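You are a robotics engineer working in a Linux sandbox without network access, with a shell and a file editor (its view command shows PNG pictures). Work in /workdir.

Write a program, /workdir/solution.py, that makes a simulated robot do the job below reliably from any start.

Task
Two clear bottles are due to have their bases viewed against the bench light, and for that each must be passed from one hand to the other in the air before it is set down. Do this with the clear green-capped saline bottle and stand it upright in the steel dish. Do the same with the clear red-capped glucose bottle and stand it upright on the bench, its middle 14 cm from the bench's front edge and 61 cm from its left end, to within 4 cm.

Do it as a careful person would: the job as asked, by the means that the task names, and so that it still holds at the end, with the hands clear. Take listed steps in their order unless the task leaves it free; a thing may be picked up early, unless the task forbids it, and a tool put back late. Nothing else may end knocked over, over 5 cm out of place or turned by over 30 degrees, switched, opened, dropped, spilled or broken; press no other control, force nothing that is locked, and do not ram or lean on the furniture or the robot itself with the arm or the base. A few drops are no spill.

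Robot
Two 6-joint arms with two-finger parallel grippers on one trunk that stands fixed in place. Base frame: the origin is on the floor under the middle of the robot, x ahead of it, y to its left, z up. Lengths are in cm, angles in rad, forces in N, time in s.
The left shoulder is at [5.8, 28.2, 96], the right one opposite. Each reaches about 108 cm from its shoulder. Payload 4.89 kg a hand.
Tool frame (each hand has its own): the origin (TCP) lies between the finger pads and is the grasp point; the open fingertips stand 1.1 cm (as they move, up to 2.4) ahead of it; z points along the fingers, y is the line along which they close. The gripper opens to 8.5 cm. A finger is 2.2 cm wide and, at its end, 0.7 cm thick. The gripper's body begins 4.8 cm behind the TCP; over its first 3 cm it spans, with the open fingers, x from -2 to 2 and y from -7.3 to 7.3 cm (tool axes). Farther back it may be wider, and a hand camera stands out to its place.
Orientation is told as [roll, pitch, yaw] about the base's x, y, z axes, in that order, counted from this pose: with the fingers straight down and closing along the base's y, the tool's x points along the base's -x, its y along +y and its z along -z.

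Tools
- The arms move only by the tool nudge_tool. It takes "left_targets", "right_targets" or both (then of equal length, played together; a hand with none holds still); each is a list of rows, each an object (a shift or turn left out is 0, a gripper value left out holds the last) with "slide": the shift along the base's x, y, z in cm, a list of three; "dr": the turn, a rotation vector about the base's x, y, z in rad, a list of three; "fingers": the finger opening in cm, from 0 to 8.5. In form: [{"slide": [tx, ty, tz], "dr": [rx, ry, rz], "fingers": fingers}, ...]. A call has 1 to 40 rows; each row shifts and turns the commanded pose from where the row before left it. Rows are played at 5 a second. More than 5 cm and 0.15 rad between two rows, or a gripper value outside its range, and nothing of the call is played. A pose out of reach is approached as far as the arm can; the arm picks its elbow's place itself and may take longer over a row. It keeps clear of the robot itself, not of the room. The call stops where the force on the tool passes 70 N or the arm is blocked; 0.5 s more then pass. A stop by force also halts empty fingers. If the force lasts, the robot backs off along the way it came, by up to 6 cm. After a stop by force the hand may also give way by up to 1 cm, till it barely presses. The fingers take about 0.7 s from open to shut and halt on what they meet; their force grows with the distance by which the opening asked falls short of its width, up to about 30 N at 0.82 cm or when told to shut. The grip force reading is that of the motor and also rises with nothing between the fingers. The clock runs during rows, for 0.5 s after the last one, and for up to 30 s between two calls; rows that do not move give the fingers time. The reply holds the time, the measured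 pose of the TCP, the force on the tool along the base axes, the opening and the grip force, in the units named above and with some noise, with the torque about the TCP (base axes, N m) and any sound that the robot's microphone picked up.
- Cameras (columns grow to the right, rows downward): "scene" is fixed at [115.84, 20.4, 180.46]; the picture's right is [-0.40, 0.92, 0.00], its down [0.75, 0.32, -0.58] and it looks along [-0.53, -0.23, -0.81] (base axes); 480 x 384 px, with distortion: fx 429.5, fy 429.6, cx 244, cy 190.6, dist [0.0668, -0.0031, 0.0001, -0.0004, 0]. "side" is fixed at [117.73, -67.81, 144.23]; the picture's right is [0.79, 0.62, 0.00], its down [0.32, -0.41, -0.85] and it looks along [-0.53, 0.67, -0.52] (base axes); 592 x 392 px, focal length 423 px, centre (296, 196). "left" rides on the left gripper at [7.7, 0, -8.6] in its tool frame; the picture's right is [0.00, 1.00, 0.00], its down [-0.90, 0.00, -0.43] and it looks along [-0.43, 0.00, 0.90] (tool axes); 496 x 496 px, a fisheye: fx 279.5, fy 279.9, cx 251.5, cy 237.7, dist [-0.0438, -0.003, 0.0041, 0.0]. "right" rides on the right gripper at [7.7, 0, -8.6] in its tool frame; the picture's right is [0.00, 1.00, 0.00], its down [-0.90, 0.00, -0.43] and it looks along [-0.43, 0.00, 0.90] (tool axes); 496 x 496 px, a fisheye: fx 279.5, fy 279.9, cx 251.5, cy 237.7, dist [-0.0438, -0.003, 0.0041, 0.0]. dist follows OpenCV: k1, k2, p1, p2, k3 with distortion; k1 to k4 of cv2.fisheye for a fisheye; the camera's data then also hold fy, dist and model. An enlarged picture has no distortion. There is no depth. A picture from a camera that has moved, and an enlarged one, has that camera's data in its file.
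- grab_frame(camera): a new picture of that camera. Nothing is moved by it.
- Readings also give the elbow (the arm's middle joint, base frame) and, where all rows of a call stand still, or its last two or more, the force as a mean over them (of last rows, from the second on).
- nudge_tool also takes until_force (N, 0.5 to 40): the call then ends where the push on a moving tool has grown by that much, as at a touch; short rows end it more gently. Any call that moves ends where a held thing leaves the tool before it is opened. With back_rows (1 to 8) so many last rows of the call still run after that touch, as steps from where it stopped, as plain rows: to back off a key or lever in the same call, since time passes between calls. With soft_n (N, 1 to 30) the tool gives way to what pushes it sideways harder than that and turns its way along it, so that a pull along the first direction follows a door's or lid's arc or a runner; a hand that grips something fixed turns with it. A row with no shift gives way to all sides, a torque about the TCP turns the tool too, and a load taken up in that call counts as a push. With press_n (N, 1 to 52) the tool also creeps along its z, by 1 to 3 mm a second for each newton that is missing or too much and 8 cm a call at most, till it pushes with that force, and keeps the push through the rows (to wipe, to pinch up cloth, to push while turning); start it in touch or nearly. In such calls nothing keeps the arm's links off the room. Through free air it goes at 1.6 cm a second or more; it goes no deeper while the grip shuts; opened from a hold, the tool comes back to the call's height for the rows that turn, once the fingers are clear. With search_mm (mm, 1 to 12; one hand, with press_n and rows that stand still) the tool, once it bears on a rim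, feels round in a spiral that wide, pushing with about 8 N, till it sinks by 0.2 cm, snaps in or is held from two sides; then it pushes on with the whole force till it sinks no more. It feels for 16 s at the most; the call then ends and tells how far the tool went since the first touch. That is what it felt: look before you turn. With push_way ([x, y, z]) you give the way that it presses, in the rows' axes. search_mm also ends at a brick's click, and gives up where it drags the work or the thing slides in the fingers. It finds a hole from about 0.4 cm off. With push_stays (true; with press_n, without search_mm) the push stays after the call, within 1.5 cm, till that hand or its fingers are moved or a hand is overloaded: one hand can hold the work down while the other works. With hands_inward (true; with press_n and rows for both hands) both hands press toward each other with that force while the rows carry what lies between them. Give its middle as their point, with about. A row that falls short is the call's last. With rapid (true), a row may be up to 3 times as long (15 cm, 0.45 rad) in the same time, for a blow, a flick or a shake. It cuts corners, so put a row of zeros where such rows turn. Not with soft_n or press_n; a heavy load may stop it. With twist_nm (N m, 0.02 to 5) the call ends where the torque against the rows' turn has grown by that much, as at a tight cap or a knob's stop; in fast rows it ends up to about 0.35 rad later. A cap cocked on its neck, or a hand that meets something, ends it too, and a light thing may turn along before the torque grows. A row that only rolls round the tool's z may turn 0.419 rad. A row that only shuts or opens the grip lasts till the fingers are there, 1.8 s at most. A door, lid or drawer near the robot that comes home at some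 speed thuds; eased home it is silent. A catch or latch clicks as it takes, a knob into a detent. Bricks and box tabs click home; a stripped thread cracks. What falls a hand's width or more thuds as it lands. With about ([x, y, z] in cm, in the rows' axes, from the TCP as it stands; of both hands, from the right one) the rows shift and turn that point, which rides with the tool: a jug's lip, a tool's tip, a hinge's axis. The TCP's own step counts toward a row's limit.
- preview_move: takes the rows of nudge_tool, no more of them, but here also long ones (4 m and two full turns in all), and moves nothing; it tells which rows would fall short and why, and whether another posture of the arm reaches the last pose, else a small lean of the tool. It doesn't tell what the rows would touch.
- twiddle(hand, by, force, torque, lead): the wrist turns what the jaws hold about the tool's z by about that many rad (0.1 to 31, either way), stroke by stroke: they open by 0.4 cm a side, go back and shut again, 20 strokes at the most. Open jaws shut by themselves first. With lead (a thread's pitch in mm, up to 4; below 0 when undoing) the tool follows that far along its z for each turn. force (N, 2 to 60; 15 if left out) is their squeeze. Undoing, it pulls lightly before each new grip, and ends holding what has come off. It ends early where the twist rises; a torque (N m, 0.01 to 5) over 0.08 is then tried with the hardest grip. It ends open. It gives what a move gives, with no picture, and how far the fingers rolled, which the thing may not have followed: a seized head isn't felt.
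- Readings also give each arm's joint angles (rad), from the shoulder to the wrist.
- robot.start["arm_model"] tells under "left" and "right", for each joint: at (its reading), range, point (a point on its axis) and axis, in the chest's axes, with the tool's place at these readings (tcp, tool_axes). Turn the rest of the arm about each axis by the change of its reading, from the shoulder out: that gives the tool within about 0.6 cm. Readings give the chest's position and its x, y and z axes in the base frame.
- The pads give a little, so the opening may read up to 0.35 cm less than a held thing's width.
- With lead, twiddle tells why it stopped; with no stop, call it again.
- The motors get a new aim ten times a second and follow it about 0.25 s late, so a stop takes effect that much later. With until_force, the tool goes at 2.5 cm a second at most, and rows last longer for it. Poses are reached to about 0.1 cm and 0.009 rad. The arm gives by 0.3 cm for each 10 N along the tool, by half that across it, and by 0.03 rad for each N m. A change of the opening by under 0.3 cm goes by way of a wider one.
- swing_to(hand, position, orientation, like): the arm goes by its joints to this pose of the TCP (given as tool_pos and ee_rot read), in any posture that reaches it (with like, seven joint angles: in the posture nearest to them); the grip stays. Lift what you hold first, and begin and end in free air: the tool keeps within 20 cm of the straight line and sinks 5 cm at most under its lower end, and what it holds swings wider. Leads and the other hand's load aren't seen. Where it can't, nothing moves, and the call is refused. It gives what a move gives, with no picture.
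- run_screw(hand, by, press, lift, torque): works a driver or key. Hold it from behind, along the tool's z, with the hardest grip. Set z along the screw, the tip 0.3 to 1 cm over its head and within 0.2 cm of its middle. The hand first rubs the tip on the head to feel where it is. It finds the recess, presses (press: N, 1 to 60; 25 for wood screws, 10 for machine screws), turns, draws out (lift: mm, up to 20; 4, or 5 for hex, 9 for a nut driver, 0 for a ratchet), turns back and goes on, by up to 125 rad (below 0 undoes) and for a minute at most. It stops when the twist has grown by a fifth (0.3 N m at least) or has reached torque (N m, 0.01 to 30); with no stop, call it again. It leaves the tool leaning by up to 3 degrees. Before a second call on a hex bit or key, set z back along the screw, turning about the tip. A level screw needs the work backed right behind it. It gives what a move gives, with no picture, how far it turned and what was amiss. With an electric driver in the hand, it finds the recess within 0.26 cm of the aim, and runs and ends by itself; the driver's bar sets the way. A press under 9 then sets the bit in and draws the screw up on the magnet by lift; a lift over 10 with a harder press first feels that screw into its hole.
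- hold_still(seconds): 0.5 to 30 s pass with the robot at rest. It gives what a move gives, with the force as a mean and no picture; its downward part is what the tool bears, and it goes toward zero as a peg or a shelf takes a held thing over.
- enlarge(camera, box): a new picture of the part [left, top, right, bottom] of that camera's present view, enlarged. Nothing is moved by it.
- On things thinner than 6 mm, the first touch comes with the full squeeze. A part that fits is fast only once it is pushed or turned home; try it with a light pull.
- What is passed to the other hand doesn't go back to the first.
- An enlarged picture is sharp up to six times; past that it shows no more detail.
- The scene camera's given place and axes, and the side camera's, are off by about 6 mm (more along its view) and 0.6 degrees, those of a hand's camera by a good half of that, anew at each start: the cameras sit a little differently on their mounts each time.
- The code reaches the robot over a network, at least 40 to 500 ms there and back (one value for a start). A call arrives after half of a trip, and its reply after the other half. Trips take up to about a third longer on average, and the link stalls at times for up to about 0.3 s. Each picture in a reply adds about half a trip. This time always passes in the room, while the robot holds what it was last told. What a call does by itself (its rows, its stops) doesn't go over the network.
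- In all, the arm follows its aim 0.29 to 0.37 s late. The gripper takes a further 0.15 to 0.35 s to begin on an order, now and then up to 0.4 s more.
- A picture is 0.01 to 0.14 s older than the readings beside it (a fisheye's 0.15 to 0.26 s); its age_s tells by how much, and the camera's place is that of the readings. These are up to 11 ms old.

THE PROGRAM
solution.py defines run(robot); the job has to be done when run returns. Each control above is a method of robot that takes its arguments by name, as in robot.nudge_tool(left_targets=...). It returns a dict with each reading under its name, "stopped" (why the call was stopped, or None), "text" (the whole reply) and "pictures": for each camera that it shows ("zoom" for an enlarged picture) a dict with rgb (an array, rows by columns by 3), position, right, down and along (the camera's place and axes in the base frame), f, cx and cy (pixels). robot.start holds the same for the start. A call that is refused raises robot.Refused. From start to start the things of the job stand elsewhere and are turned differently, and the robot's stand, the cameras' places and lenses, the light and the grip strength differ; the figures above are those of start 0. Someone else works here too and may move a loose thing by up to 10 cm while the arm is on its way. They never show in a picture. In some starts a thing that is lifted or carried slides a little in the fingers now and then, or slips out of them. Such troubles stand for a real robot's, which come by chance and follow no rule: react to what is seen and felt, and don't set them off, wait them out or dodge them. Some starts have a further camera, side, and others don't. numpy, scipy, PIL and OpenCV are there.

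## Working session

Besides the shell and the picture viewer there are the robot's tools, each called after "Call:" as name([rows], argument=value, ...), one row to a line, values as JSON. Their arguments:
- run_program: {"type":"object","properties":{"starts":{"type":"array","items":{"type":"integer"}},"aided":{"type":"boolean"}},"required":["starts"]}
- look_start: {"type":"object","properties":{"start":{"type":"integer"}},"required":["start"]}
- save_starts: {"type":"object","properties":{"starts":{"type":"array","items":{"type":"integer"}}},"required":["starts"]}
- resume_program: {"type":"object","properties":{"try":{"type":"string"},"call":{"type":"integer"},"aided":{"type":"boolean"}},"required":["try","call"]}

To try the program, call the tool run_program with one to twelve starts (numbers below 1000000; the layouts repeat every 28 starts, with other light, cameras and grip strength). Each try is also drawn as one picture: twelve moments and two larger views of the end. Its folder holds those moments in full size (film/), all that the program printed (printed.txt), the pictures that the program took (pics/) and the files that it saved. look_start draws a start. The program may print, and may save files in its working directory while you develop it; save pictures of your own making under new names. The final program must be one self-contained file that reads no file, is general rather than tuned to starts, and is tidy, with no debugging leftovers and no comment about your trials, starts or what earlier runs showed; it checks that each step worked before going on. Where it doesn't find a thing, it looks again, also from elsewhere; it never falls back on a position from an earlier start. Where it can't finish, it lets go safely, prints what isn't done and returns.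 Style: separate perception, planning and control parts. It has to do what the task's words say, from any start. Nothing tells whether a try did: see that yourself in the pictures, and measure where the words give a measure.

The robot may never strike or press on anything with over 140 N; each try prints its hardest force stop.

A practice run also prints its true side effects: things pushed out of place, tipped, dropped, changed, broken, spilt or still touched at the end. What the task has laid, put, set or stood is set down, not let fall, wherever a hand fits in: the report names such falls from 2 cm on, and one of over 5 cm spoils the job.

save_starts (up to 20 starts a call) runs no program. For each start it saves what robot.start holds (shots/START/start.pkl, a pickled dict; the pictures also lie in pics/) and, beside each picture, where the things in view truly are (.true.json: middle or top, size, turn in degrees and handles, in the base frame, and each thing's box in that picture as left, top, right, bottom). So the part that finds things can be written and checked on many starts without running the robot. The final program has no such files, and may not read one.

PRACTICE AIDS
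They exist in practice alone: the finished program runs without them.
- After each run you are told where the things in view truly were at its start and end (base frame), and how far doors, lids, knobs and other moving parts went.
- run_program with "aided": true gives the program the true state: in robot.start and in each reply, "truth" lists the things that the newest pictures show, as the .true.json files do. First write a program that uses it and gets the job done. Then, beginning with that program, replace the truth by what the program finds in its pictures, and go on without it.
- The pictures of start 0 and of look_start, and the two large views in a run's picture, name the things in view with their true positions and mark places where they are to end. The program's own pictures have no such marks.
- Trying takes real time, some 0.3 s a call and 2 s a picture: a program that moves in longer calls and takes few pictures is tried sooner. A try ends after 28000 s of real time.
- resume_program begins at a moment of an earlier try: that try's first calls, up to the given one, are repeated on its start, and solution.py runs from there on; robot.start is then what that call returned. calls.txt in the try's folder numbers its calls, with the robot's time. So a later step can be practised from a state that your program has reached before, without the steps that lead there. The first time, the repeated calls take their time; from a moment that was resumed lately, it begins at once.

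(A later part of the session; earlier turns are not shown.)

View /workdir/pics/axis.png

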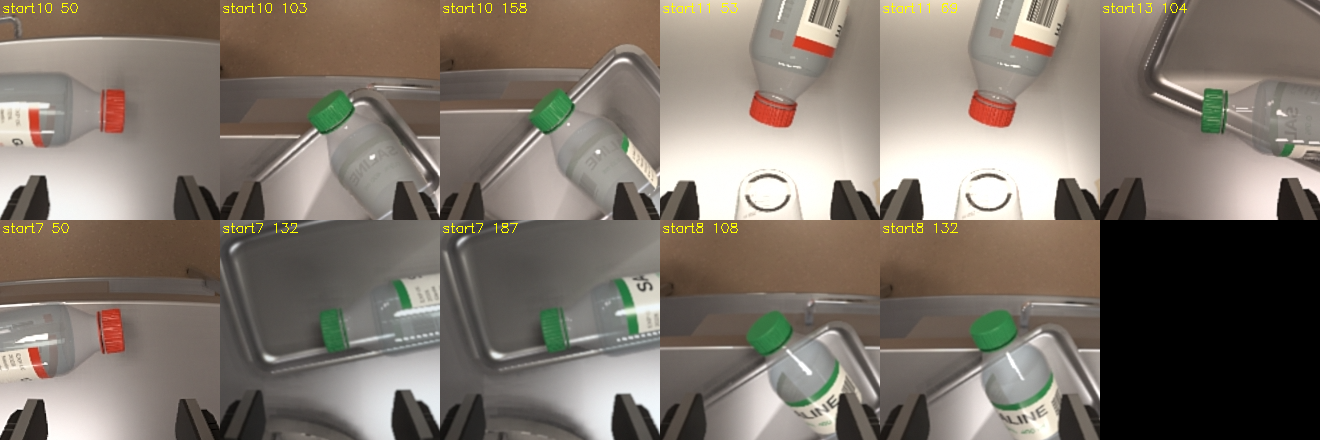

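```bash
cd /workdir && cat build.sh && wc -l src/* && cat src/p0_head.py src/p1a_caps.py
```

```text
#!/bin/sh
cd /workdir; cat src/p*.py > solution.py
[ "$1" = dev ] && cat dev/harness.py >> solution.py
python3 -c "import solution" && wc -l solution.py
  183 src/p0_head.py
  179 src/p1a_caps.py
   79 src/p1b_dish.py
   57 src/p1c_bench.py
  230 src/p2_plan.py
  141 src/p3_control.py
  387 src/p4_job.py
 1256 total
"""Pass two clear bottles from hand to hand in the air and stand each at its place.

Both hands work nearly level. The giver takes a bottle by its body, the other hand takes it over
by the cap and sets it down. Lengths are in cm and forces in N, in the robot's base frame.

Parts: geometry, perception, planning, control, and the job itself.
"""
import itertools
from contextlib import contextmanager, suppress
from dataclasses import dataclass

import cv2
import numpy as np
from scipy import ndimage
from scipy.optimize import least_squares
from scipy.spatial.transform import Rotation

# The job
FROM_FRONT_EDGE = 14.0
FROM_LEFT_END = 61.0
PLACE_TOLERANCE = 4.0

# The things
BOTTLE_HEIGHT = 16.0
BOTTLE_RADIUS = 3.4
CAP_RADIUS = 1.9
CAP_MIDDLE = 15.0                   # above the bottle's base
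CAP_PROFILE = ((1.75, 0.98), (1.87, 0.85), (1.87, -0.6), (1.75, -0.95))     # radius, height over its middle
DISH_SIZE = (26.0, 15.0)
DISH_RIM, DISH_FLOOR = 2.0, 0.4     # above the bench
DISH_WALL = 1.3                     # from the rim to the flat floor
DISH_RINGS = (                      # inset from the rim, height, and weight: edges count for, plain steel against
    (-0.25, 1.65, 0.33), (0.25, 2.05, 0.33), (1.15, 0.5, 0.33), (2.7, 0.4, -0.5), (-1.6, 2.6, -0.3))

# The robot
HANDS = ("left", "right")
SIDE = {"left": 1.0, "right": -1.0}
OTHER = {"left": "right", "right": "left"}
FULLY_OPEN = 8.5
UP = np.array([0.0, 0.0, 1.0])
FINGERS_DOWN = np.diag([-1.0, 1.0, -1.0])
rad = np.radians


class Trouble(Exception):
    """A step didn't work out."""


class DeadEnd(Trouble):
    """No safe way was found for a step."""


# ======================================================================================
# Geometry
# ======================================================================================

def unit(v):
    return v / np.linalg.norm(v, axis=-1, keepdims=True)


def level(heading):
    """Level unit vectors with these headings."""
    return np.stack([np.cos(heading), np.sin(heading), np.zeros_like(heading)], axis=-1)


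def heading_to(start, end):
    return float(np.arctan2(end[1] - start[1], end[0] - start[0]))


def flat_distance(a, b):
    return np.linalg.norm(np.asarray(a)[..., :2] - np.asarray(b)[..., :2], axis=-1)


def turn(rotation_vector):
    return Rotation.from_rotvec(rotation_vector).as_matrix()


def turn_between(start, end):
    """The rotation vector that takes one set of axes to another."""
    return Rotation.from_matrix(end @ start.T).as_rotvec()


def waypoint(at, heading, dip):
    """A hand's pose as five numbers: its TCP, the heading of its fingers, and their dip below level."""
    return np.array([*at, heading, dip], float)


def tool_axes(waypoints):
    """The tool's axes (as columns) at waypoints. Its camera is on top and its fingers close level."""
    ahead, dip = level(waypoints[..., 3]), waypoints[..., 4:]
    z = np.cos(dip) * ahead - np.sin(dip) * UP
    y = np.cross(ahead, UP)
    return np.stack([np.cross(y, z), y, z], axis=-1)


def shifted(waypoints, back=0.0, up=0.0):
    """Waypoints drawn back against their headings, and raised."""
    moved = np.array(waypoints, float)
    moved[..., :3] += up * UP - back * level(moved[..., 3])
    return moved


@dataclass
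class Pose:
    """The measured place of a TCP and its tool's axes (as columns)."""
    at: np.ndarray
    axes: np.ndarray

    def waypoint(self):
        """A level hand's heading lies around 0, that of a hand that points down around a half turn."""
        ahead = np.cross(UP, self.axes[:, 1])
        heading, dip = np.arctan2(ahead[1], ahead[0]), np.arctan2(-self.axes[2, 2], self.axes[:, 2] @ ahead)
        return waypoint(self.at, heading % (2 * np.pi) if dip > rad(50) else heading, dip)

    def to_base(self, points):
        return self.at + np.asarray(points) @ self.axes.T

    def to_tool(self, points):
        return (np.asarray(points) - self.at) @ self.axes


class View:
    """A picture with its camera; offset is the error of the camera's mount, in its own axes."""

    def __init__(self, picture, offset=(0.0, 0.0, 0.0)):
        self.rgb = np.asarray(picture["rgb"])
        self.axes = np.array([picture["right"], picture["down"], picture["along"]], float)
        self.position = np.array(picture["position"], float) + np.asarray(offset) @ self.axes
        self.focal = np.array([picture["f"], picture.get("fy", picture["f"])], float)
        self.centre = np.array([picture["cx"], picture["cy"]], float)
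        self.fisheye = picture.get("model") == "fisheye"
        self.dist = np.array(picture.get("dist", np.zeros(5)), float)

    def project(self, points):
        """Pixels of points; those behind the camera land outside the picture."""
        v = (np.asarray(points, float) - self.position) @ self.axes.T
        k = self.dist
        if self.fisheye:
            r = np.hypot(v[..., 0], v[..., 1]) + 1e-9
            t = np.minimum(np.arctan2(r, v[..., 2]), 1.5)
            s = t * t
            u = v[..., :2] * (t * (1 + s * (k[0] + s * (k[1] + s * (k[2] + s * k[3])))) / r)[..., None]
        else:
            u = v[..., :2] / np.maximum(v[..., 2:], 1e-3)
            u *= np.minimum(1.0, 1.3 / (np.linalg.norm(u, axis=-1, keepdims=True) + 1e-9))
            x, y = u[..., 0], u[..., 1]
            s = x * x + y * y
            gain = 1 + s * (k[0] + s * (k[1] + s * k[4]))
            u = np.stack([x * gain + 2 * k[2] * x * y + k[3] * (s + 2 * x * x),
                          y * gain + 2 * k[3] * x * y + k[2] * (s + 2 * y * y)], -1)
        return u * self.focal + self.centre

    def rays(self, pixels):
        """Unit directions of pixels (n by 2)."""
        matrix = np.array([[self.focal[0], 0, self.centre[0]], [0, self.focal[1], self.centre[1]], [0, 0, 1]])
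        undistort = cv2.fisheye.undistortPoints if self.fisheye else cv2.undistortPoints
        flat = undistort(np.asarray(pixels, float).reshape(-1, 1, 2), matrix, self.dist).reshape(-1, 2)
        return unit(np.column_stack([flat, np.ones(len(flat))]) @ self.axes)

    def shows(self, points, margin=3):
        """Which points fall inside the picture (and inside a fisheye's image circle)."""
        pixels = self.project(points)
        size = np.array(self.rgb.shape[1::-1])
        inside = np.all((pixels >= margin) & (pixels <= size - 1 - margin), axis=-1)
        if self.fisheye:
            inside &= np.linalg.norm(pixels - size / 2, axis=-1) < 0.555 * size[0] - margin
        return inside

    def sample(self, image, points):
        """The values of an image of this view at a 2D array of points."""
        pixels = self.project(points).astype(np.float32)
        return cv2.remap(image, pixels[..., 0], pixels[..., 1], cv2.INTER_LINEAR, borderMode=cv2.BORDER_REPLICATE)

    def log_brightness(self):
        return np.log(self.rgb.astype(np.float32).mean(axis=2) + 8.0)


def level_grid(x_range, y_range, z, step):
    """Points of a level plane; rows run along x and columns along y."""
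    x, y = np.meshgrid(np.arange(*x_range, step), np.arange(*y_range, step), indexing="ij")
    return np.stack([x, y, np.full_like(x, z)], -1)



# ======================================================================================
# Perception
# ======================================================================================

GATE = 4.0                          # standard deviations within which two sightings are of one thing
STANDING, LYING = [UP], level(rad(np.arange(0.0, 180.0, 20.0)))     # the axes that a cap may have


def pad_outline(opening):
    """Pairs of points in the tool frame, just inside and just outside the dark rubber pads."""
    half, tip, gap, rubber = 1.1, 1.1, 0.07, 0.15
    inside, outside = [], []
    for side in (-1.0, 1.0):
        face = side * opening / 2
        for start, end, outward in (
                ((-half, face, -2.0), (-half, face, 0.8), (-1.0, 0.0, 0.0)),
                ((-0.8, face, tip), (0.8, face, tip), (0.0, 0.0, 1.6)),
                ((half, face + side * rubber, -2.3), (half, face + side * rubber, 0.8), (0.0, side, 0.0))):
            edge = np.linspace(start, end, 12)
            inside.append(edge - gap * np.array(outward))
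            outside.append(edge + gap * np.array(outward))
    return np.vstack(inside), np.vstack(outside)


def mount_offset(shots):
    """How far a hand's camera sits off its nominal place, from (picture, pose) pairs of the open hand."""
    picture, pose = shots[0]
    view = View(picture)
    brightness = np.mean([View(p).log_brightness() for p, _ in shots], axis=0)
    inside, outside = (pose.to_base(points) for points in pad_outline(FULLY_OPEN))

    def contrast(offsets, image):
        shifts = (np.atleast_2d(offsets) @ view.axes)[:, None]
        step = view.sample(image, outside - shifts) - view.sample(image, inside - shifts)
        return np.tanh(step / 0.8).mean(axis=1)

    best = np.zeros(3)
    for reach, step, blur in ((1.2, 0.1, 1.5), (0.16, 0.02, 0.5)):
        axis = np.arange(-reach, reach + step / 2, step)
        offsets = best + np.array(list(itertools.product(axis, axis, 1.8 * axis)))
        best = offsets[np.argmax(contrast(offsets, cv2.GaussianBlur(brightness, (0, 0), blur)))]
    return best


def colour_strength(rgb, colour):
    """Near 1 on a cap of this colour, near 0 on steel, wood and floor."""
    r, g, b = cv2.GaussianBlur(rgb.astype(np.float32), (0, 0), 0.6).transpose(2, 0, 1)
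    if colour == "green":
        return (g - np.maximum(r, b)) / (g + 10.0) / 0.35
    return (r - g - np.maximum(1.5 * (g - b), 2.5 * (b - g))) / (r + 10.0) / 0.45


def coloured_outlines(view, colour):
    """Outlines, to a fraction of a pixel, of the patches of one colour, without their thin offshoots."""
    strength = colour_strength(view.rgb, colour)
    labels, _ = ndimage.label(ndimage.binary_opening(strength > 0.5, np.ones((3, 3))))
    outlines = []
    for label, box in enumerate(ndimage.find_objects(labels), start=1):
        top, left = max(box[0].start - 4, 0), max(box[1].start - 4, 0)
        window = np.s_[top:box[0].stop + 4, left:box[1].stop + 4]
        patch = labels[window] == label
        if patch.sum() < 30:
            continue
        zoom = int(np.clip(240 / max(patch.shape), 1, 4))
        near = np.where(ndimage.binary_dilation(patch, iterations=2), strength[window], 0.0)
        fine = cv2.resize(near, None, fx=zoom, fy=zoom, interpolation=cv2.INTER_LINEAR)
        mask = ndimage.binary_fill_holes(fine > 0.5 * np.median(strength[window][patch]))
        depth = ndimage.distance_transform_edt(np.pad(mask, 1))[1:-1, 1:-1]
        cores, count = ndimage.label(depth > 0.55 * depth.max())
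        for core in range(1, count + 1):
            body = mask & (ndimage.distance_transform_edt(cores != core) < 0.8 * depth.max())
            contours, _ = cv2.findContours(body.astype(np.uint8), cv2.RETR_EXTERNAL, cv2.CHAIN_APPROX_NONE)
            outline = max(contours, key=len)[:, 0]
            outlines.append((outline[::max(1, len(outline) // 60)] + 0.5) / zoom - 0.5 + (left, top))
    return outlines


@dataclass
class Sighting:
    """A place and the inverse of its covariance."""
    at: np.ndarray
    weight: np.ndarray

    @staticmethod
    def near(at, sigma):
        """A guess that is good to sigma along x, y and z."""
        return Sighting(np.asarray(at, float), np.diag(1.0 / np.broadcast_to(sigma, 3) ** 2))

    def gap(self, other):
        """By how many standard deviations two sightings differ."""
        d = self.at - other.at
        return float(np.sqrt(d @ np.linalg.solve(np.linalg.inv(self.weight) + np.linalg.inv(other.weight), d)))

    def merged(self, other):
        weight = self.weight + other.weight
        return Sighting(np.linalg.solve(weight, self.weight @ self.at + other.weight @ other.at), weight)


def cap_surface(axis):
    """Points on the rims of a cap, from its middle, by rim; the last rim is the ring below it."""
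    across = unit(np.cross(axis, np.eye(3)[np.argmin(np.abs(axis))]))
    angles = np.linspace(0, 2 * np.pi, 40, endpoint=False)
    ring = np.outer(np.cos(angles), across) + np.outer(np.sin(angles), np.cross(axis, across))
    return np.array([radius * ring + height * axis for radius, height in CAP_PROFILE])


def fit_cap(view, outline, axis):
    """The cap whose silhouette fits an outline, and how far the two overlap (0 to 1)."""
    rays = view.rays(outline)
    along = unit(rays.mean(axis=0))
    first = unit(np.cross(along, view.axes[1]))
    angles = np.linspace(0, 2 * np.pi, 48, endpoint=False)
    sides = np.outer(np.cos(angles), first) + np.outer(np.sin(angles), np.cross(along, first))
    surface = cap_surface(axis)

    def extents(directions):
        return (directions / (directions @ along)[..., None]) @ sides.T

    seen = extents(rays)
    size = np.median(seen.max(axis=0))

    def misfit(middle):
        """How far each outline point lies off the silhouette, with or without the ring."""
        rims = extents(surface + middle).max(axis=1)
        beyond = (seen - rims.max(axis=0)).max(axis=1)
        within = (seen - rims[:-1].max(axis=0)).max(axis=1)
        return (0.9 * np.maximum(beyond, 0) + 0.9 * np.minimum(within, 0) + 0.1 * beyond) / size

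    pixel = 1.0 / view.focal[0] / size
    noise = max(0.025, 0.4 * pixel)
    middle = along * CAP_RADIUS / size
    for scale in (4 * noise, noise):
        middle = least_squares(misfit, middle, loss="cauchy", f_scale=scale, max_nfev=25).x

    patch = outline.astype(np.float32)
    silhouette = cv2.convexHull(view.project(view.position + middle + surface.reshape(-1, 3)).astype(np.float32))
    shared = min(cv2.intersectConvexConvex(cv2.convexHull(patch), silhouette)[0], cv2.contourArea(patch))
    overlap = shared / (cv2.contourArea(patch) + cv2.contourArea(silhouette) - shared + 1e-6)

    distance = np.linalg.norm(middle)
    across_error = 0.1 + 0.004 * distance if view.fisheye else 0.6 + 0.008 * distance
    along_error = across_error + distance * (0.015 + 0.5 * pixel)
    lengthwise = np.outer(middle, middle) / distance ** 2
    weight = lengthwise / along_error ** 2 + (np.eye(3) - lengthwise) / across_error ** 2
    return Sighting(view.position + middle, weight), overlap


def cap_sightings(view, colour, axes):
    """Everything in a picture that looks like a cap of this colour, with one of these axes."""
    fits = (max((fit_cap(view, outline, axis) for axis in axes), key=lambda fit: fit[1])
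            for outline in coloured_outlines(view, colour))
    return [sighting for sighting, overlap in fits if overlap > 0.7]


def locate_cap(views, colour, guess, axes=STANDING):
    """The cap near a guess on which the views agree best, and the sightings of it by camera; or None."""
    seen = {camera: [s for s in cap_sightings(view, colour, axes) if s.gap(guess) < GATE]
            for camera, view in views.items()}
    best, best_score = None, -np.inf
    for first, sightings in seen.items():
        for seed in sightings:
            cap, used, score = guess.merged(seed), {first: seed}, GATE - seed.gap(guess)
            for camera in [c for c in seen if c != first and seen[c]]:
                nearest = min(seen[camera], key=cap.gap)
                if cap.gap(nearest) < GATE:
                    score += GATE - cap.gap(nearest)
                    cap, used[camera] = cap.merged(nearest), nearest
            if score > best_score:
                best, best_score = (cap.at, used), score
    return best


def lying_heading(view, colour, cap):
    """The heading, either way, of a lying cap's axis: seen from above, the cap is narrowest along it."""
    pixel = view.project(cap)
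    rays = view.rays(min(coloured_outlines(view, colour), key=lambda line: np.linalg.norm(line.mean(axis=0) - pixel)))
    narrowest = np.linalg.eigh(np.cov((rays[:, :2] / rays[:, 2:]).T))[1][:, 0]
    return np.arctan2(narrowest[1], narrowest[0]) % np.pi
```

```bash
cd /workdir && cat src/p1b_dish.py src/p1c_bench.py
```

```text
@dataclass
class Dish:
    """The middle of the dish's floor and the heading of its long side."""
    at: np.ndarray
    heading: float

    def beyond_rim(self, points):
        """How far points lie outside the rim, lengthwise and crosswise."""
        sides = level(self.heading + np.array([0.0, np.pi / 2]))
        return np.abs((points - self.at) @ sides.T) - np.array(DISH_SIZE) / 2

    def room_around(self, foot):
        """How much flat floor is left beside a bottle that stands here."""
        return float(-self.beyond_rim(foot).max() - DISH_WALL - BOTTLE_RADIUS)

    def distance(self, points):
        above = points[..., 2:] - (self.at[2] - DISH_FLOOR + DISH_RIM)
        return np.linalg.norm(np.maximum(np.concatenate([self.beyond_rim(points), above], axis=-1), 0), axis=-1)


def edge_directions(view, grid):
    """Edges on a level grid as complex numbers: size 0 to 1, angle twice that of their normal."""
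    top = view.sample(view.log_brightness(), grid)
    gradient = (cv2.Sobel(top, cv2.CV_32F, 0, 1) + 1j * cv2.Sobel(top, cv2.CV_32F, 1, 0)) / 8
    seen = ndimage.binary_erosion(view.shows(grid), iterations=2)
    return seen * gradient ** 2 / (np.abs(gradient) ** 2 + 0.025 ** 2)


def match_dish(view, middle, reach, headings, rings, blur):
    """The dish within reach (along x and y) of middle whose rings best follow the edges, and its score."""
    step, pad = 0.25, 68
    span = np.asarray(reach) + pad * step
    layers = []
    for inset, height, weight in rings:
        grid = level_grid(middle[0] + span[0] * np.array([-1, 1]), middle[1] + span[1] * np.array([-1, 1]),
                          middle[2] - DISH_FLOOR + height, step)
        edges = ndimage.gaussian_filter(edge_directions(view, grid), blur)
        layers.append((np.array(DISH_SIZE) / 2 - inset, weight * edges))
    places = grid[pad:-pad, pad:-pad, :2]
    rows, columns = places.shape[:2]
    best, best_score = None, -np.inf
    for heading in headings:
        sides = np.zeros((2, 2, rows, columns), np.float32)
        for (half, edges), k in itertools.product(layers, (0, 1)):
            normal, along = heading + k * np.pi / 2, heading + (1 - k) * np.pi / 2
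            agreement = (edges * np.exp(-2j * normal)).real.astype(np.float32)
            line = np.outer(np.linspace(-1, 1, 12) * (half[1 - k] - 2.0), level(along))
            for side, sign in enumerate((-1.0, 1.0)):
                for i, j in np.rint((line + sign * half[k] * level(normal))[:, :2] / step).astype(int) + pad:
                    sides[k, side] += agreement[i:i + rows, j:j + columns] / len(line)
        score = np.tensordot([0.3, 0.3, 0.25, 0.15], np.sort(sides.reshape(4, rows, columns), axis=0), axes=1)
        index = np.unravel_index(np.argmax(score), score.shape)
        if score[index] > best_score:
            best, best_score = Dish(np.append(places[index], middle[2]), heading), float(score[index])
    return best, best_score


def locate_dish(views, middle, reach, least_score):
    """The dish near middle (at the height of its floor), or None. A hand's camera counts double."""
    dishes, scores, weights = [], [], []
    for view in views.values():
        rough, _ = match_dish(view, middle, reach, rad(np.arange(0.0, 180.0, 3.0)), [(0.6, 1.3, 1.0)], 2.0)
        headings = rough.heading + rad(np.arange(-4.0, 4.1))
        dish, score = match_dish(view, rough.at, (3.0, 3.0), headings, DISH_RINGS, 0.8)
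        dishes.append(dish)
        scores.append(score)
        weights.append(max(score - 0.25, 0.0) * (2.0 if view.fisheye else 1.0))
    if max(scores) < least_score:
        return None
    best, places = dishes[np.argmax(weights)], np.array([dish.at for dish in dishes])
    return Dish(np.average(places, axis=0, weights=weights * (flat_distance(places, best.at) < 2.5)), best.heading)


def dish_support(views, dish):
    """How well the views together show a dish at this very place."""
    headings = dish.heading + rad(np.array([-2.0, 0.0, 2.0]))
    return sum(match_dish(view, dish.at, (1.1, 1.1), headings, DISH_RINGS, 0.8)[1] for view in views.values())


@dataclass
class Bench:
    """The front left corner of the bench's top, the line on which it was sighted, and the heading inward."""
    corner: np.ndarray
    sight: np.ndarray
    heading: float

    @property
    def height(self):
        return float(self.corner[2])

    @height.setter
    def height(self, height):
        self.corner = self.corner + self.sight * (height - self.height) / self.sight[2]

    @property
    def axes(self):
        """Rows: inward from the front edge, along it from the left end, and up."""
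        return np.array([level(self.heading), level(self.heading - np.pi / 2), UP])

    def point(self, from_front, from_left, above=0.0):
        return self.corner + np.array([from_front, from_left, above]) @ self.axes

    def measure(self, points):
        """How far points are from the front edge, from the left end, and above the top."""
        return (points - self.corner) @ self.axes.T


def locate_bench(view):
    """The bench, by the corner where its grey steel ends against the coloured floor; or None.

    One view gives only the line of sight to the corner: the height is a first guess. From in front
    of the bench its lower shelf passes for its edge, so only a sighting from above it counts.
    """
    rgb = cv2.GaussianBlur(view.rgb.astype(np.float32), (0, 0), 0.8)
    saturation = np.ptp(rgb, axis=2) / (rgb.max(axis=2) + 10.0)
    step, gap, front_cells, end_cells = 0.25, 2, 120, 80
    square = level_grid((-25.0, 45.0), (-45.0, 30.0), -38.0, step)

    def match(heading):
        grid = view.position + square @ turn(heading * UP).T
        top = view.sample(saturation, grid)
        seen = ndimage.minimum_filter(view.shows(grid), 2 * gap + 1)
        front, end = (seen * np.tanh((np.roll(top, shift, axis) - np.roll(top, -shift, axis)) / 0.25)
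                      for shift, axis in ((gap, 0), (-gap, 1)))
        front = cv2.blur(front, (front_cells, 1), anchor=(front_cells - 1, 0), borderType=cv2.BORDER_CONSTANT)
        end = cv2.blur(end, (1, end_cells), anchor=(0, 0), borderType=cv2.BORDER_CONSTANT)
        score = np.sqrt(np.maximum(front, 0) * np.maximum(end, 0))
        index = np.unravel_index(np.argmax(score), score.shape)
        return float(score[index]), heading, tuple(grid[index])

    _, heading, _ = max(map(match, rad(np.arange(-12.0, 12.1, 2.0))))
    score, heading, corner = max(map(match, heading + rad(np.arange(-1.2, 1.3, 0.4))))
    bench = Bench(np.array(corner), unit(corner - view.position), heading)
    return bench if score > 0.45 and bench.measure(view.position)[0] > -2.0 else None
```

```bash
cd /workdir && cat src/p2_plan.py src/p3_control.py
```

```text
# ======================================================================================
# Planning
# ======================================================================================

@dataclass(frozen=True)
class Grip:
    """A way to hold a bottle: the TCP's height over its base, the dip, and the opening before and in the hold."""
    height: float
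    dip: float
    opening: float
    width: float

    def at(self, foot, heading):
        return waypoint(foot + self.height * UP, heading, self.dip)


BY_BODY = Grip(height=6.9, dip=rad(8), opening=FULLY_OPEN, width=6.7)
BY_CAP = Grip(height=14.9, dip=rad(15), opening=6.2, width=3.7)
LIGHT_HOLD = 3.55                   # the opening asked for where a cap is to pivot between the pads

PASS_HEIGHT = 7.0                   # of the bottle's base over the bench
CARRY_HEIGHT = 3.5                  # clear of the dish's rim, yet so low that a bottle that slips lands upright
PASS_ANGLE = rad(108)               # between the two hands' headings
FAR_LOOK, NEAR_LOOK, BACK_OFF = 16.0, 8.5, 12.0     # distances from a bottle
LEAST_MARGIN, EASY_MARGIN = 0.3, 4.0

# An arm has two postures, for a level hand and for one that points down, and swings between their homes.
LEVEL_POSTURE = {"left": (0.0, -0.11, 0.0, 1.87, -0.09, -1.5, 0.08), "right": (0.3, -0.11, 0.0, 1.87, -0.09, -1.86, 0.08)}
DOWN_POSTURE = (0.0, 0.0, 0.0, 1.5, 1.5, 1.57, 0.0)
HOME = {"left": waypoint((52, 42, 112), rad(-25), rad(25)), "right": waypoint((52, -28, 112), 0.0, rad(25))}
DOWN_HOME = {"left": waypoint((54, 46, 120), np.pi, rad(90)), "right": waypoint((46, -14, 118), np.pi, rad(90))}

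# Poses from which the left hand's camera looks down on the bench's left end, and a hand's camera over the bench.
CORNER_LOOKOUTS = [waypoint((x, y, 120), rad(90), rad(65))
                   for x, y in ((70, 88), (74, 82), (63, 96), (77, 74), (66, 66))]
LOOKOUTS = [(hand, waypoint(at, rad(heading), rad(35))) for hand, at, heading in (
    ("right", (56, -12, 122), 20), ("left", (56, 18, 122), -20),
    ("right", (56, -28, 117), -25), ("left", (58, 46, 122), 10))]

# Balls (x, y, z, radius) that fill the open hand, in its tool frame, and a bottle, from its foot.
HAND_BALLS = np.array(
    [(x, side * y, z, r) for side in (-1, 1) for x, y, z, r in (
        (0, 4.7, 0.3, 1.3), (0, 5.2, -2.0, 1.6), (0, 5.5, -4.5, 2.0), (0, 4.7, -7.5, 2.4), (-3.4, 1.2, -9.9, 2.3))]
    + [(0, 0, -11, 4.2), (0, 0, -15, 4.2), (0, 0, -19, 4.5), (8, 0, -9.7, 2.8), (0, 0, -24.2, 5.8)])
BOTTLE_BALLS = np.array([(0, 0, z, r) for z, r in ((3, 3.6), (6, 3.6), (9, 3.6), (12, 3.0), (14.6, 2.3))])

# Boxes to stay out of, as low and high corners in the bench's measures (from front, from left, above).
BENCH_TOP = ((0, 0, -100), (100, 200, 0))
EQUIPMENT = ((27, 0, 0), (100, 200, 20))
CONTROL_PANEL = ((-11, 153, 33), (1, 200, 100))
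MACHINE = ((-20, 178, -100), (100, 250, 100))
FREE_STRIP = (7.0, 20.0)            # from the front edge: where a bottle may be carried or passed


def bottle_balls(foot):
    return BOTTLE_BALLS + np.append(foot, 0.0)


def box_distance(points, low, high):
    beyond = np.maximum(np.array(low) - points, points - np.array(high))
    return np.linalg.norm(np.maximum(beyond, 0), axis=-1) + np.minimum(beyond.max(axis=-1), 0)


def risk(margins):
    """A cost, in cm of detour, for passing so near to things or to the arm's limits."""
    return np.maximum(EASY_MARGIN - margins, 0) ** 2 + 1000.0 * (margins < LEAST_MARGIN)


class Arm:
    """The kinematics of one arm in one posture, for many poses at once."""

    def __init__(self, start, hand, posture):
        model, chest, chest_axes = start["arm_model"][hand], start["chest position"], np.array(start["chest axes"])
        self.zero, self.range = np.array(model["at"]), np.array(model["range"])
        self.points = np.array(model["point"]) @ chest_axes + chest
        self.directions = np.array(model["axis"]) @ chest_axes
        self.tcp = np.array(model["tcp"]) @ chest_axes + chest
        self.tool = (np.array(model["tool_axes"]) @ chest_axes).T
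        self.moving = self.range[:, 1] > self.range[:, 0]
        self.posture = np.array(posture)

    def forward(self, joints):
        """The TCP, the tool's axes, and each joint's point and direction."""
        rotation, shift = np.tile(np.eye(3), (len(joints), 1, 1)), np.zeros((len(joints), 3))
        points, directions = [], []
        for point, direction, angles in zip(self.points, self.directions, (joints - self.zero).T):
            points.append(rotation @ point + shift)
            directions.append(rotation @ direction)
            rotation = rotation @ turn(np.outer(angles, direction))
            shift = points[-1] - rotation @ point
        return rotation @ self.tcp + shift, rotation @ self.tool, np.stack(points, 1), np.stack(directions, 1)

    def solve(self, waypoints):
        """Joint angles for waypoints, and the margin of reach at each (below 0: out of reach)."""
        axes, lever = tool_axes(waypoints), 20.0
        joints = np.tile(self.posture, (len(waypoints), 1))
        for _ in range(12):
            tcp, tool, points, directions = self.forward(joints)
            error = np.hstack([waypoints[:, :3] - tcp, lever / 2 * np.cross(tool, axes, axis=1).sum(axis=2)])
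            rates = np.concatenate([np.cross(directions, tcp[:, None] - points), lever * directions], axis=2)
            step = (rates @ np.linalg.solve(rates.transpose(0, 2, 1) @ rates + 0.5 * np.eye(6), error[..., None]))[..., 0]
            step /= np.maximum(1.0, np.abs(step).max(axis=1, keepdims=True) / 0.5)
            joints = np.clip(joints + step, *self.range.T)
        miss = np.linalg.norm(error, axis=1)
        to_limit = np.minimum(joints - self.range[:, 0], self.range[:, 1] - joints)[:, self.moving].min(axis=1)
        return joints, np.where(miss > 0.2, -miss, 10.0 * to_limit)

    def balls(self, joints):
        """Balls (n by m by 4) that fill the forearm, the wrist and the hand."""
        tcp, tool, points, _ = self.forward(joints)
        elbow, wrist, knuckle = points[:, 3], points[:, 4], points[:, 5]
        links = np.concatenate([np.linspace(elbow, wrist, 7, axis=1), np.linspace(wrist, knuckle, 3, axis=1)], axis=1)
        centres = np.concatenate([links, tcp[:, None] + HAND_BALLS[:, :3] @ tool.transpose(0, 2, 1)], axis=1)
        radii = np.concatenate([np.full(links.shape[1], 6.0), HAND_BALLS[:, 3]])
        return np.concatenate([centres, np.broadcast_to(radii[:, None], (*centres.shape[:2], 1))], axis=2)


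@dataclass
class Space:
    """What one arm has to keep clear of: the bench, the dish, and balls for bottles and the other arm."""
    arm: Arm
    bench: Bench
    dish: Dish
    obstacles: np.ndarray

    def clearance(self, balls, boxes):
        measures = self.bench.measure(balls[..., :3])
        gaps = [box_distance(measures, *box) for box in boxes]
        gaps += [np.linalg.norm(balls[..., :3] - ball[:3], axis=-1) - ball[3] for ball in self.obstacles]
        return (np.min(gaps, axis=0) - balls[..., 3]).min(axis=-1)

    def margins(self, waypoints, grip=None):
        """The least of clearance and reach at each waypoint, also for a bottle held with this grip."""
        flat = waypoints.reshape(-1, 5)
        joints, reach = self.arm.solve(flat)
        balls = self.arm.balls(joints)
        least = [reach, self.clearance(balls, (EQUIPMENT, CONTROL_PANEL, MACHINE)),
                 2.0 + (box_distance(self.bench.measure(balls[..., :3]), *BENCH_TOP) - balls[..., 3]).min(axis=1)]
        if self.dish:
            least.append(1.0 + (self.dish.distance(balls[..., :3]) - balls[..., 3]).min(axis=1))
        if grip:
            feet = np.pad(flat[:, :3] - grip.height * UP, ((0, 0), (0, 1)))
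            least.append(self.clearance(feet[:, None] + BOTTLE_BALLS, (EQUIPMENT,)))
        return np.min(least, axis=0).reshape(waypoints.shape[:-1])

    def risk_along(self, starts, ends, grip=None, samples=5):
        """The worst risk on straight ways, their starts left out."""
        ways = np.linspace(*np.broadcast_arrays(starts, ends), samples + 1)[1:]
        return risk(self.margins(ways, grip)).max(axis=0)

    def risk_behind(self, holds, back, up=0.0):
        """The worst risk at holds and on the straight ways in to them."""
        ways = np.linspace(holds, shifted(holds, back, up), int(back / 4.0) + 1)
        return risk(self.margins(ways)).max(axis=0)


def cheapest(costs, what):
    index = np.unravel_index(np.argmin(costs), np.shape(costs))
    if costs[index] >= 1000.0:
        raise DeadEnd(f"there is no safe way to {what}")
    return index if len(index) > 1 else index[0]


def plan_route(space, start, end, grip=None):
    """Waypoints to the end: straight, or by one detour. A held bottle stays low and over the free strip."""
    samples = int(np.clip(np.linalg.norm(end[:3] - start[:3]) / 3.0 + 5.0 * abs(end[3] - start[3]), 3, 16))
    straight = space.risk_along(start, end, grip, samples)
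    if straight <= risk(space.margins(np.array([start, end]), grip)).max() + 1.0 < 1000.0:
        return [end]
    middle = space.bench.measure((start[:3] + end[:3]) / 2)
    fronts, rises = (np.linspace(*FREE_STRIP, 4), (0.0,)) if grip else ((-18.0, -10.0, 0.0, 8.0), (0.0, 10.0, 20.0))
    vias = np.array([waypoint(space.bench.point(front, middle[1] + aside, middle[2] + rise), heading, end[4])
                     for front, aside, rise in itertools.product(fronts, (-12.0, 0.0, 12.0), rises)
                     for heading in (start[3], (start[3] + end[3]) / 2, end[3])])
    detours = (np.linalg.norm(vias[:, :3] - start[:3], axis=1) + np.linalg.norm(vias[:, :3] - end[:3], axis=1)
               - np.linalg.norm(end[:3] - start[:3]))
    risks = np.maximum(space.risk_along(start, vias, grip, samples), space.risk_along(vias, end, grip, samples))
    best = cheapest(np.append(0.1 * detours + 0.5 + risks, straight), "move the hand there")
    return [end] if best == len(vias) else [vias[best], end]


def plan_heading(space, foot, grip):
    """The best heading for a hand to go in to a bottle at this foot, and to draw back from it."""
    outward = heading_to(space.arm.points[0], foot)
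    turns = rad(np.arange(-50.0, 50.1, 5.0))
    holds = np.array([grip.at(foot, outward + by) for by in turns])
    costs = (space.risk_behind(holds, FAR_LOOK + 1.0, 4.0) + risk(space.margins(shifted(holds, up=PASS_HEIGHT)))
             + 2.0 * np.abs(turns))
    return outward + turns[cheapest(costs, "reach the bottle's place")]


def plan_pass(giving, taking, hold, goal):
    """Where the giver, now at hold, offers the bottle, and the heading on which the taker comes in."""
    bench, here = giving.bench, giving.bench.measure(hold[:3])
    feet = np.array([bench.point(front, here[1] + aside, PASS_HEIGHT) for front, aside in itertools.product(
        np.append(np.linspace(*FREE_STRIP, 4), np.clip(here[0], *FREE_STRIP)), np.arange(-20.0, 20.1, 4.0))])
    side = np.sign(giving.arm.points[0, 1])
    headings = -side * rad(np.arange(24.0, 84.1, 10.0))
    offers = np.array([[BY_BODY.at(foot, heading) for heading in headings] for foot in feet])
    takes = np.array([[BY_CAP.at(foot, heading + side * PASS_ANGLE) for heading in headings] for foot in feet])
    costs = (giving.risk_along(hold, offers, BY_BODY, 4) + giving.risk_behind(offers, BACK_OFF)
             + taking.risk_behind(takes, NEAR_LOOK + 2.0) + 1.5 * np.abs(headings + side * PASS_ANGLE / 2))
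    over_dish = np.maximum(BOTTLE_RADIUS + 3.0 - giving.dish.distance(feet - PASS_HEIGHT * UP), 0)
    costs += (0.3 * flat_distance(feet, hold) + 0.1 * flat_distance(feet, goal) + 2.0 * over_dish)[:, None]
    best = cheapest(costs, "pass the bottle")
    return offers[best], takes[best][3]


def plan_from_above(space, cap, heading):
    """The better of the two holds from above on a lying cap whose axis has this heading (0 to a half turn)."""
    holds = np.array([waypoint(cap + 0.5 * UP, each, rad(90))
                      for each in (heading, heading + np.pi) if abs(each - np.pi) < rad(135)])
    costs = space.risk_along(holds, shifted(holds, up=CAP_MIDDLE)) + np.abs(holds[:, 3] - np.pi)
    return holds[cheapest(costs, "reach the fallen bottle")]


def plan_rest(space, hold, grip):
    """The nearest foot on the bare bench, or well inside the dish, at which a held bottle can be stood."""
    here = space.bench.measure(hold[:3])
    below = space.bench.point(here[0], here[1])
    if here[0] > BOTTLE_RADIUS and (space.dish.distance(below) > BOTTLE_RADIUS or space.dish.room_around(below) > 0):
        return below
    feet = np.array([space.bench.point(front, here[1] + aside) for front, aside in itertools.product(
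        np.linspace(*FREE_STRIP, 5), np.arange(-30.0, 30.1, 3.0))])
    holds = np.array([waypoint(foot + (grip.height + 1.0) * UP, *hold[3:]) for foot in feet])
    costs = (risk(space.margins(holds, grip)) + risk(space.dish.distance(feet) - BOTTLE_RADIUS - 1.0)
             + 0.3 * flat_distance(feet, below))
    return feet[cheapest(costs, "put the bottle aside")]


# ======================================================================================
# Control
# ======================================================================================

BRISK, CARRYING, GENTLE = (4.5, 0.13), (2.0, 0.08), (1.5, 0.08)     # most cm and rad in a row
MOST_ROWS = 40


class Hands:
    """Moves the two hands, checks that they arrive, and keeps the latest readings."""

    def __init__(self, robot):
        self.robot, self.readings = robot, robot.start
        self.shut = dict.fromkeys(HANDS, False)

    def pose(self, hand):
        axes = Rotation.from_euler("xyz", self.readings[f"{hand}_ee_rot"]).as_matrix() @ FINGERS_DOWN
        return Pose(np.array(self.readings[f"{hand}_tool_pos"], float), axes)

    def where(self, hand):
        return self.pose(hand).waypoint()

    def joints(self, hand):
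        return np.array(self.readings[f"{hand}_joint angles"], float)

    def points_down(self, hand):
        return self.joints(hand)[5] > 0.0

    def opening(self, hand):
        return self.readings[f"{hand}_gripper_width"]

    def holds(self, hand):
        return self.shut[hand] and self.opening(hand) > 1.5

    def is_at(self, hand, point):
        error = self.where(hand) - point
        return np.linalg.norm(error[:3]) < 1.0 and np.linalg.norm(error[3:]) < 0.08

    def _call(self, control, **arguments):
        """Runs a control and tells why it was stopped, if it was."""
        try:
            self.readings = control(**arguments)
        except self.robot.Refused as refusal:
            raise Trouble(f"a move was refused ({refusal})") from refusal
        return self.readings["stopped"]

    def _play(self, hand, rows, **options):
        for first in range(0, len(rows), MOST_ROWS):
            part = {f"{hand}_targets": rows[first:first + MOST_ROWS]}
            stopped = self._call(self.robot.nudge_tool, **part, **options)
            if stopped:
                return stopped
        return None

    def _rows(self, hand, end, pace, eased):
        """Rows for a straight way to a waypoint."""
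        start = self.where(hand)
        steps = max(np.linalg.norm(end[:3] - start[:3]) / pace[0], np.linalg.norm(end[3:] - start[3:]) / pace[1])
        shares = np.linspace(0.0, 1.0, int(steps * (1.5 if eased else 1.0)) + 3)
        points = start + np.outer(shares ** 2 * (3 - 2 * shares) if eased else shares, end - start)
        axes = tool_axes(points)
        axes[0] = self.pose(hand).axes
        return [{"slide": (points[k + 1, :3] - points[k, :3]).tolist(), "dr": turn_between(axes[k], axes[k + 1]).tolist()}
                for k in range(len(points) - 1)]

    def _check_arrival(self, hand, end, stopped):
        if stopped or not self.is_at(hand, end):
            raise Trouble(f"the {hand} hand did not get there ({stopped or 'it fell short'})")

    def move(self, hand, route, pace=BRISK):
        for end in route:
            self._check_arrival(hand, end, self._play(hand, self._rows(hand, end, pace, eased=True)))

    def feel(self, hand, end, step, force=5.0):
        """Goes slowly toward a waypoint; tells whether the hand touched something on the way."""
        stopped = self._play(hand, self._rows(hand, end, (step, 0.05), eased=False), until_force=force)
        if stopped and "force" in stopped:
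            return True
        self._check_arrival(hand, end, stopped)
        return False

    def swing(self, hand, end, posture):
        """Goes by the joints to a waypoint, into the given posture. A refused swing is asked for again."""
        orientation = Rotation.from_matrix(tool_axes(end) @ FINGERS_DOWN).as_euler("xyz")
        for _ in range(4):
            with suppress(Trouble):
                self._call(self.robot.swing_to, hand=hand, position=end[:3].tolist(),
                           orientation=orientation.tolist(), like=list(posture))
            if self.is_at(hand, end):
                return
        raise Trouble(f"the {hand} arm did not swing into its other posture")

    def open(self, hand, opening=FULLY_OPEN):
        self.shut[hand] = False
        for _ in range(3):
            self._play(hand, [{"fingers": opening}] * 3)
            if abs(self.opening(hand) - opening) < 0.3:
                return
        raise Trouble(f"the {hand} hand did not open")

    def close(self, hand, opening=0.0):
        self.shut[hand] = True
        self._play(hand, [{"fingers": opening}] * 3)


class Cameras:
    """Takes pictures, corrected for how each camera sits on its mount."""

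    def __init__(self, robot, hands):
        self.robot, self.hands = robot, hands
        self.names = list(robot.start["pictures"])
        self.fixed = [name for name in self.names if name not in HANDS]
        self.offsets = {name: np.zeros(3) for name in self.names}
        self.open_shots = {hand: [(robot.start["pictures"][hand], hands.pose(hand))] for hand in HANDS}
        for hand in HANDS:
            self.offsets[hand] = mount_offset(self.open_shots[hand])

    def _picture(self, name):
        return self.robot.grab_frame(camera=name)["pictures"][name]

    def look(self, names=None):
        return {name: View(self._picture(name), self.offsets[name]) for name in names or self.names}

    def refine_mount(self, hand):
        """Adds a picture of the open hand against another background."""
        self.open_shots[hand].append((self._picture(hand), self.hands.pose(hand)))
        self.offsets[hand] = mount_offset(self.open_shots[hand])

    def align_fixed(self, views, caps):
        """Shifts the fixed cameras so that they see these caps where the hands' cameras do."""
        for name in self.fixed:
            shifts = []
            for cap, sightings in caps:
                if name in sightings and set(sightings) & set(HANDS):
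                    ray = unit(sightings[name].at - views[name].position)
                    miss = cap - sightings[name].at
                    shifts.append(miss - (miss @ ray) * ray)
            if shifts:
                self.offsets[name] = self.offsets[name] + views[name].axes @ np.mean(shifts, axis=0)
```

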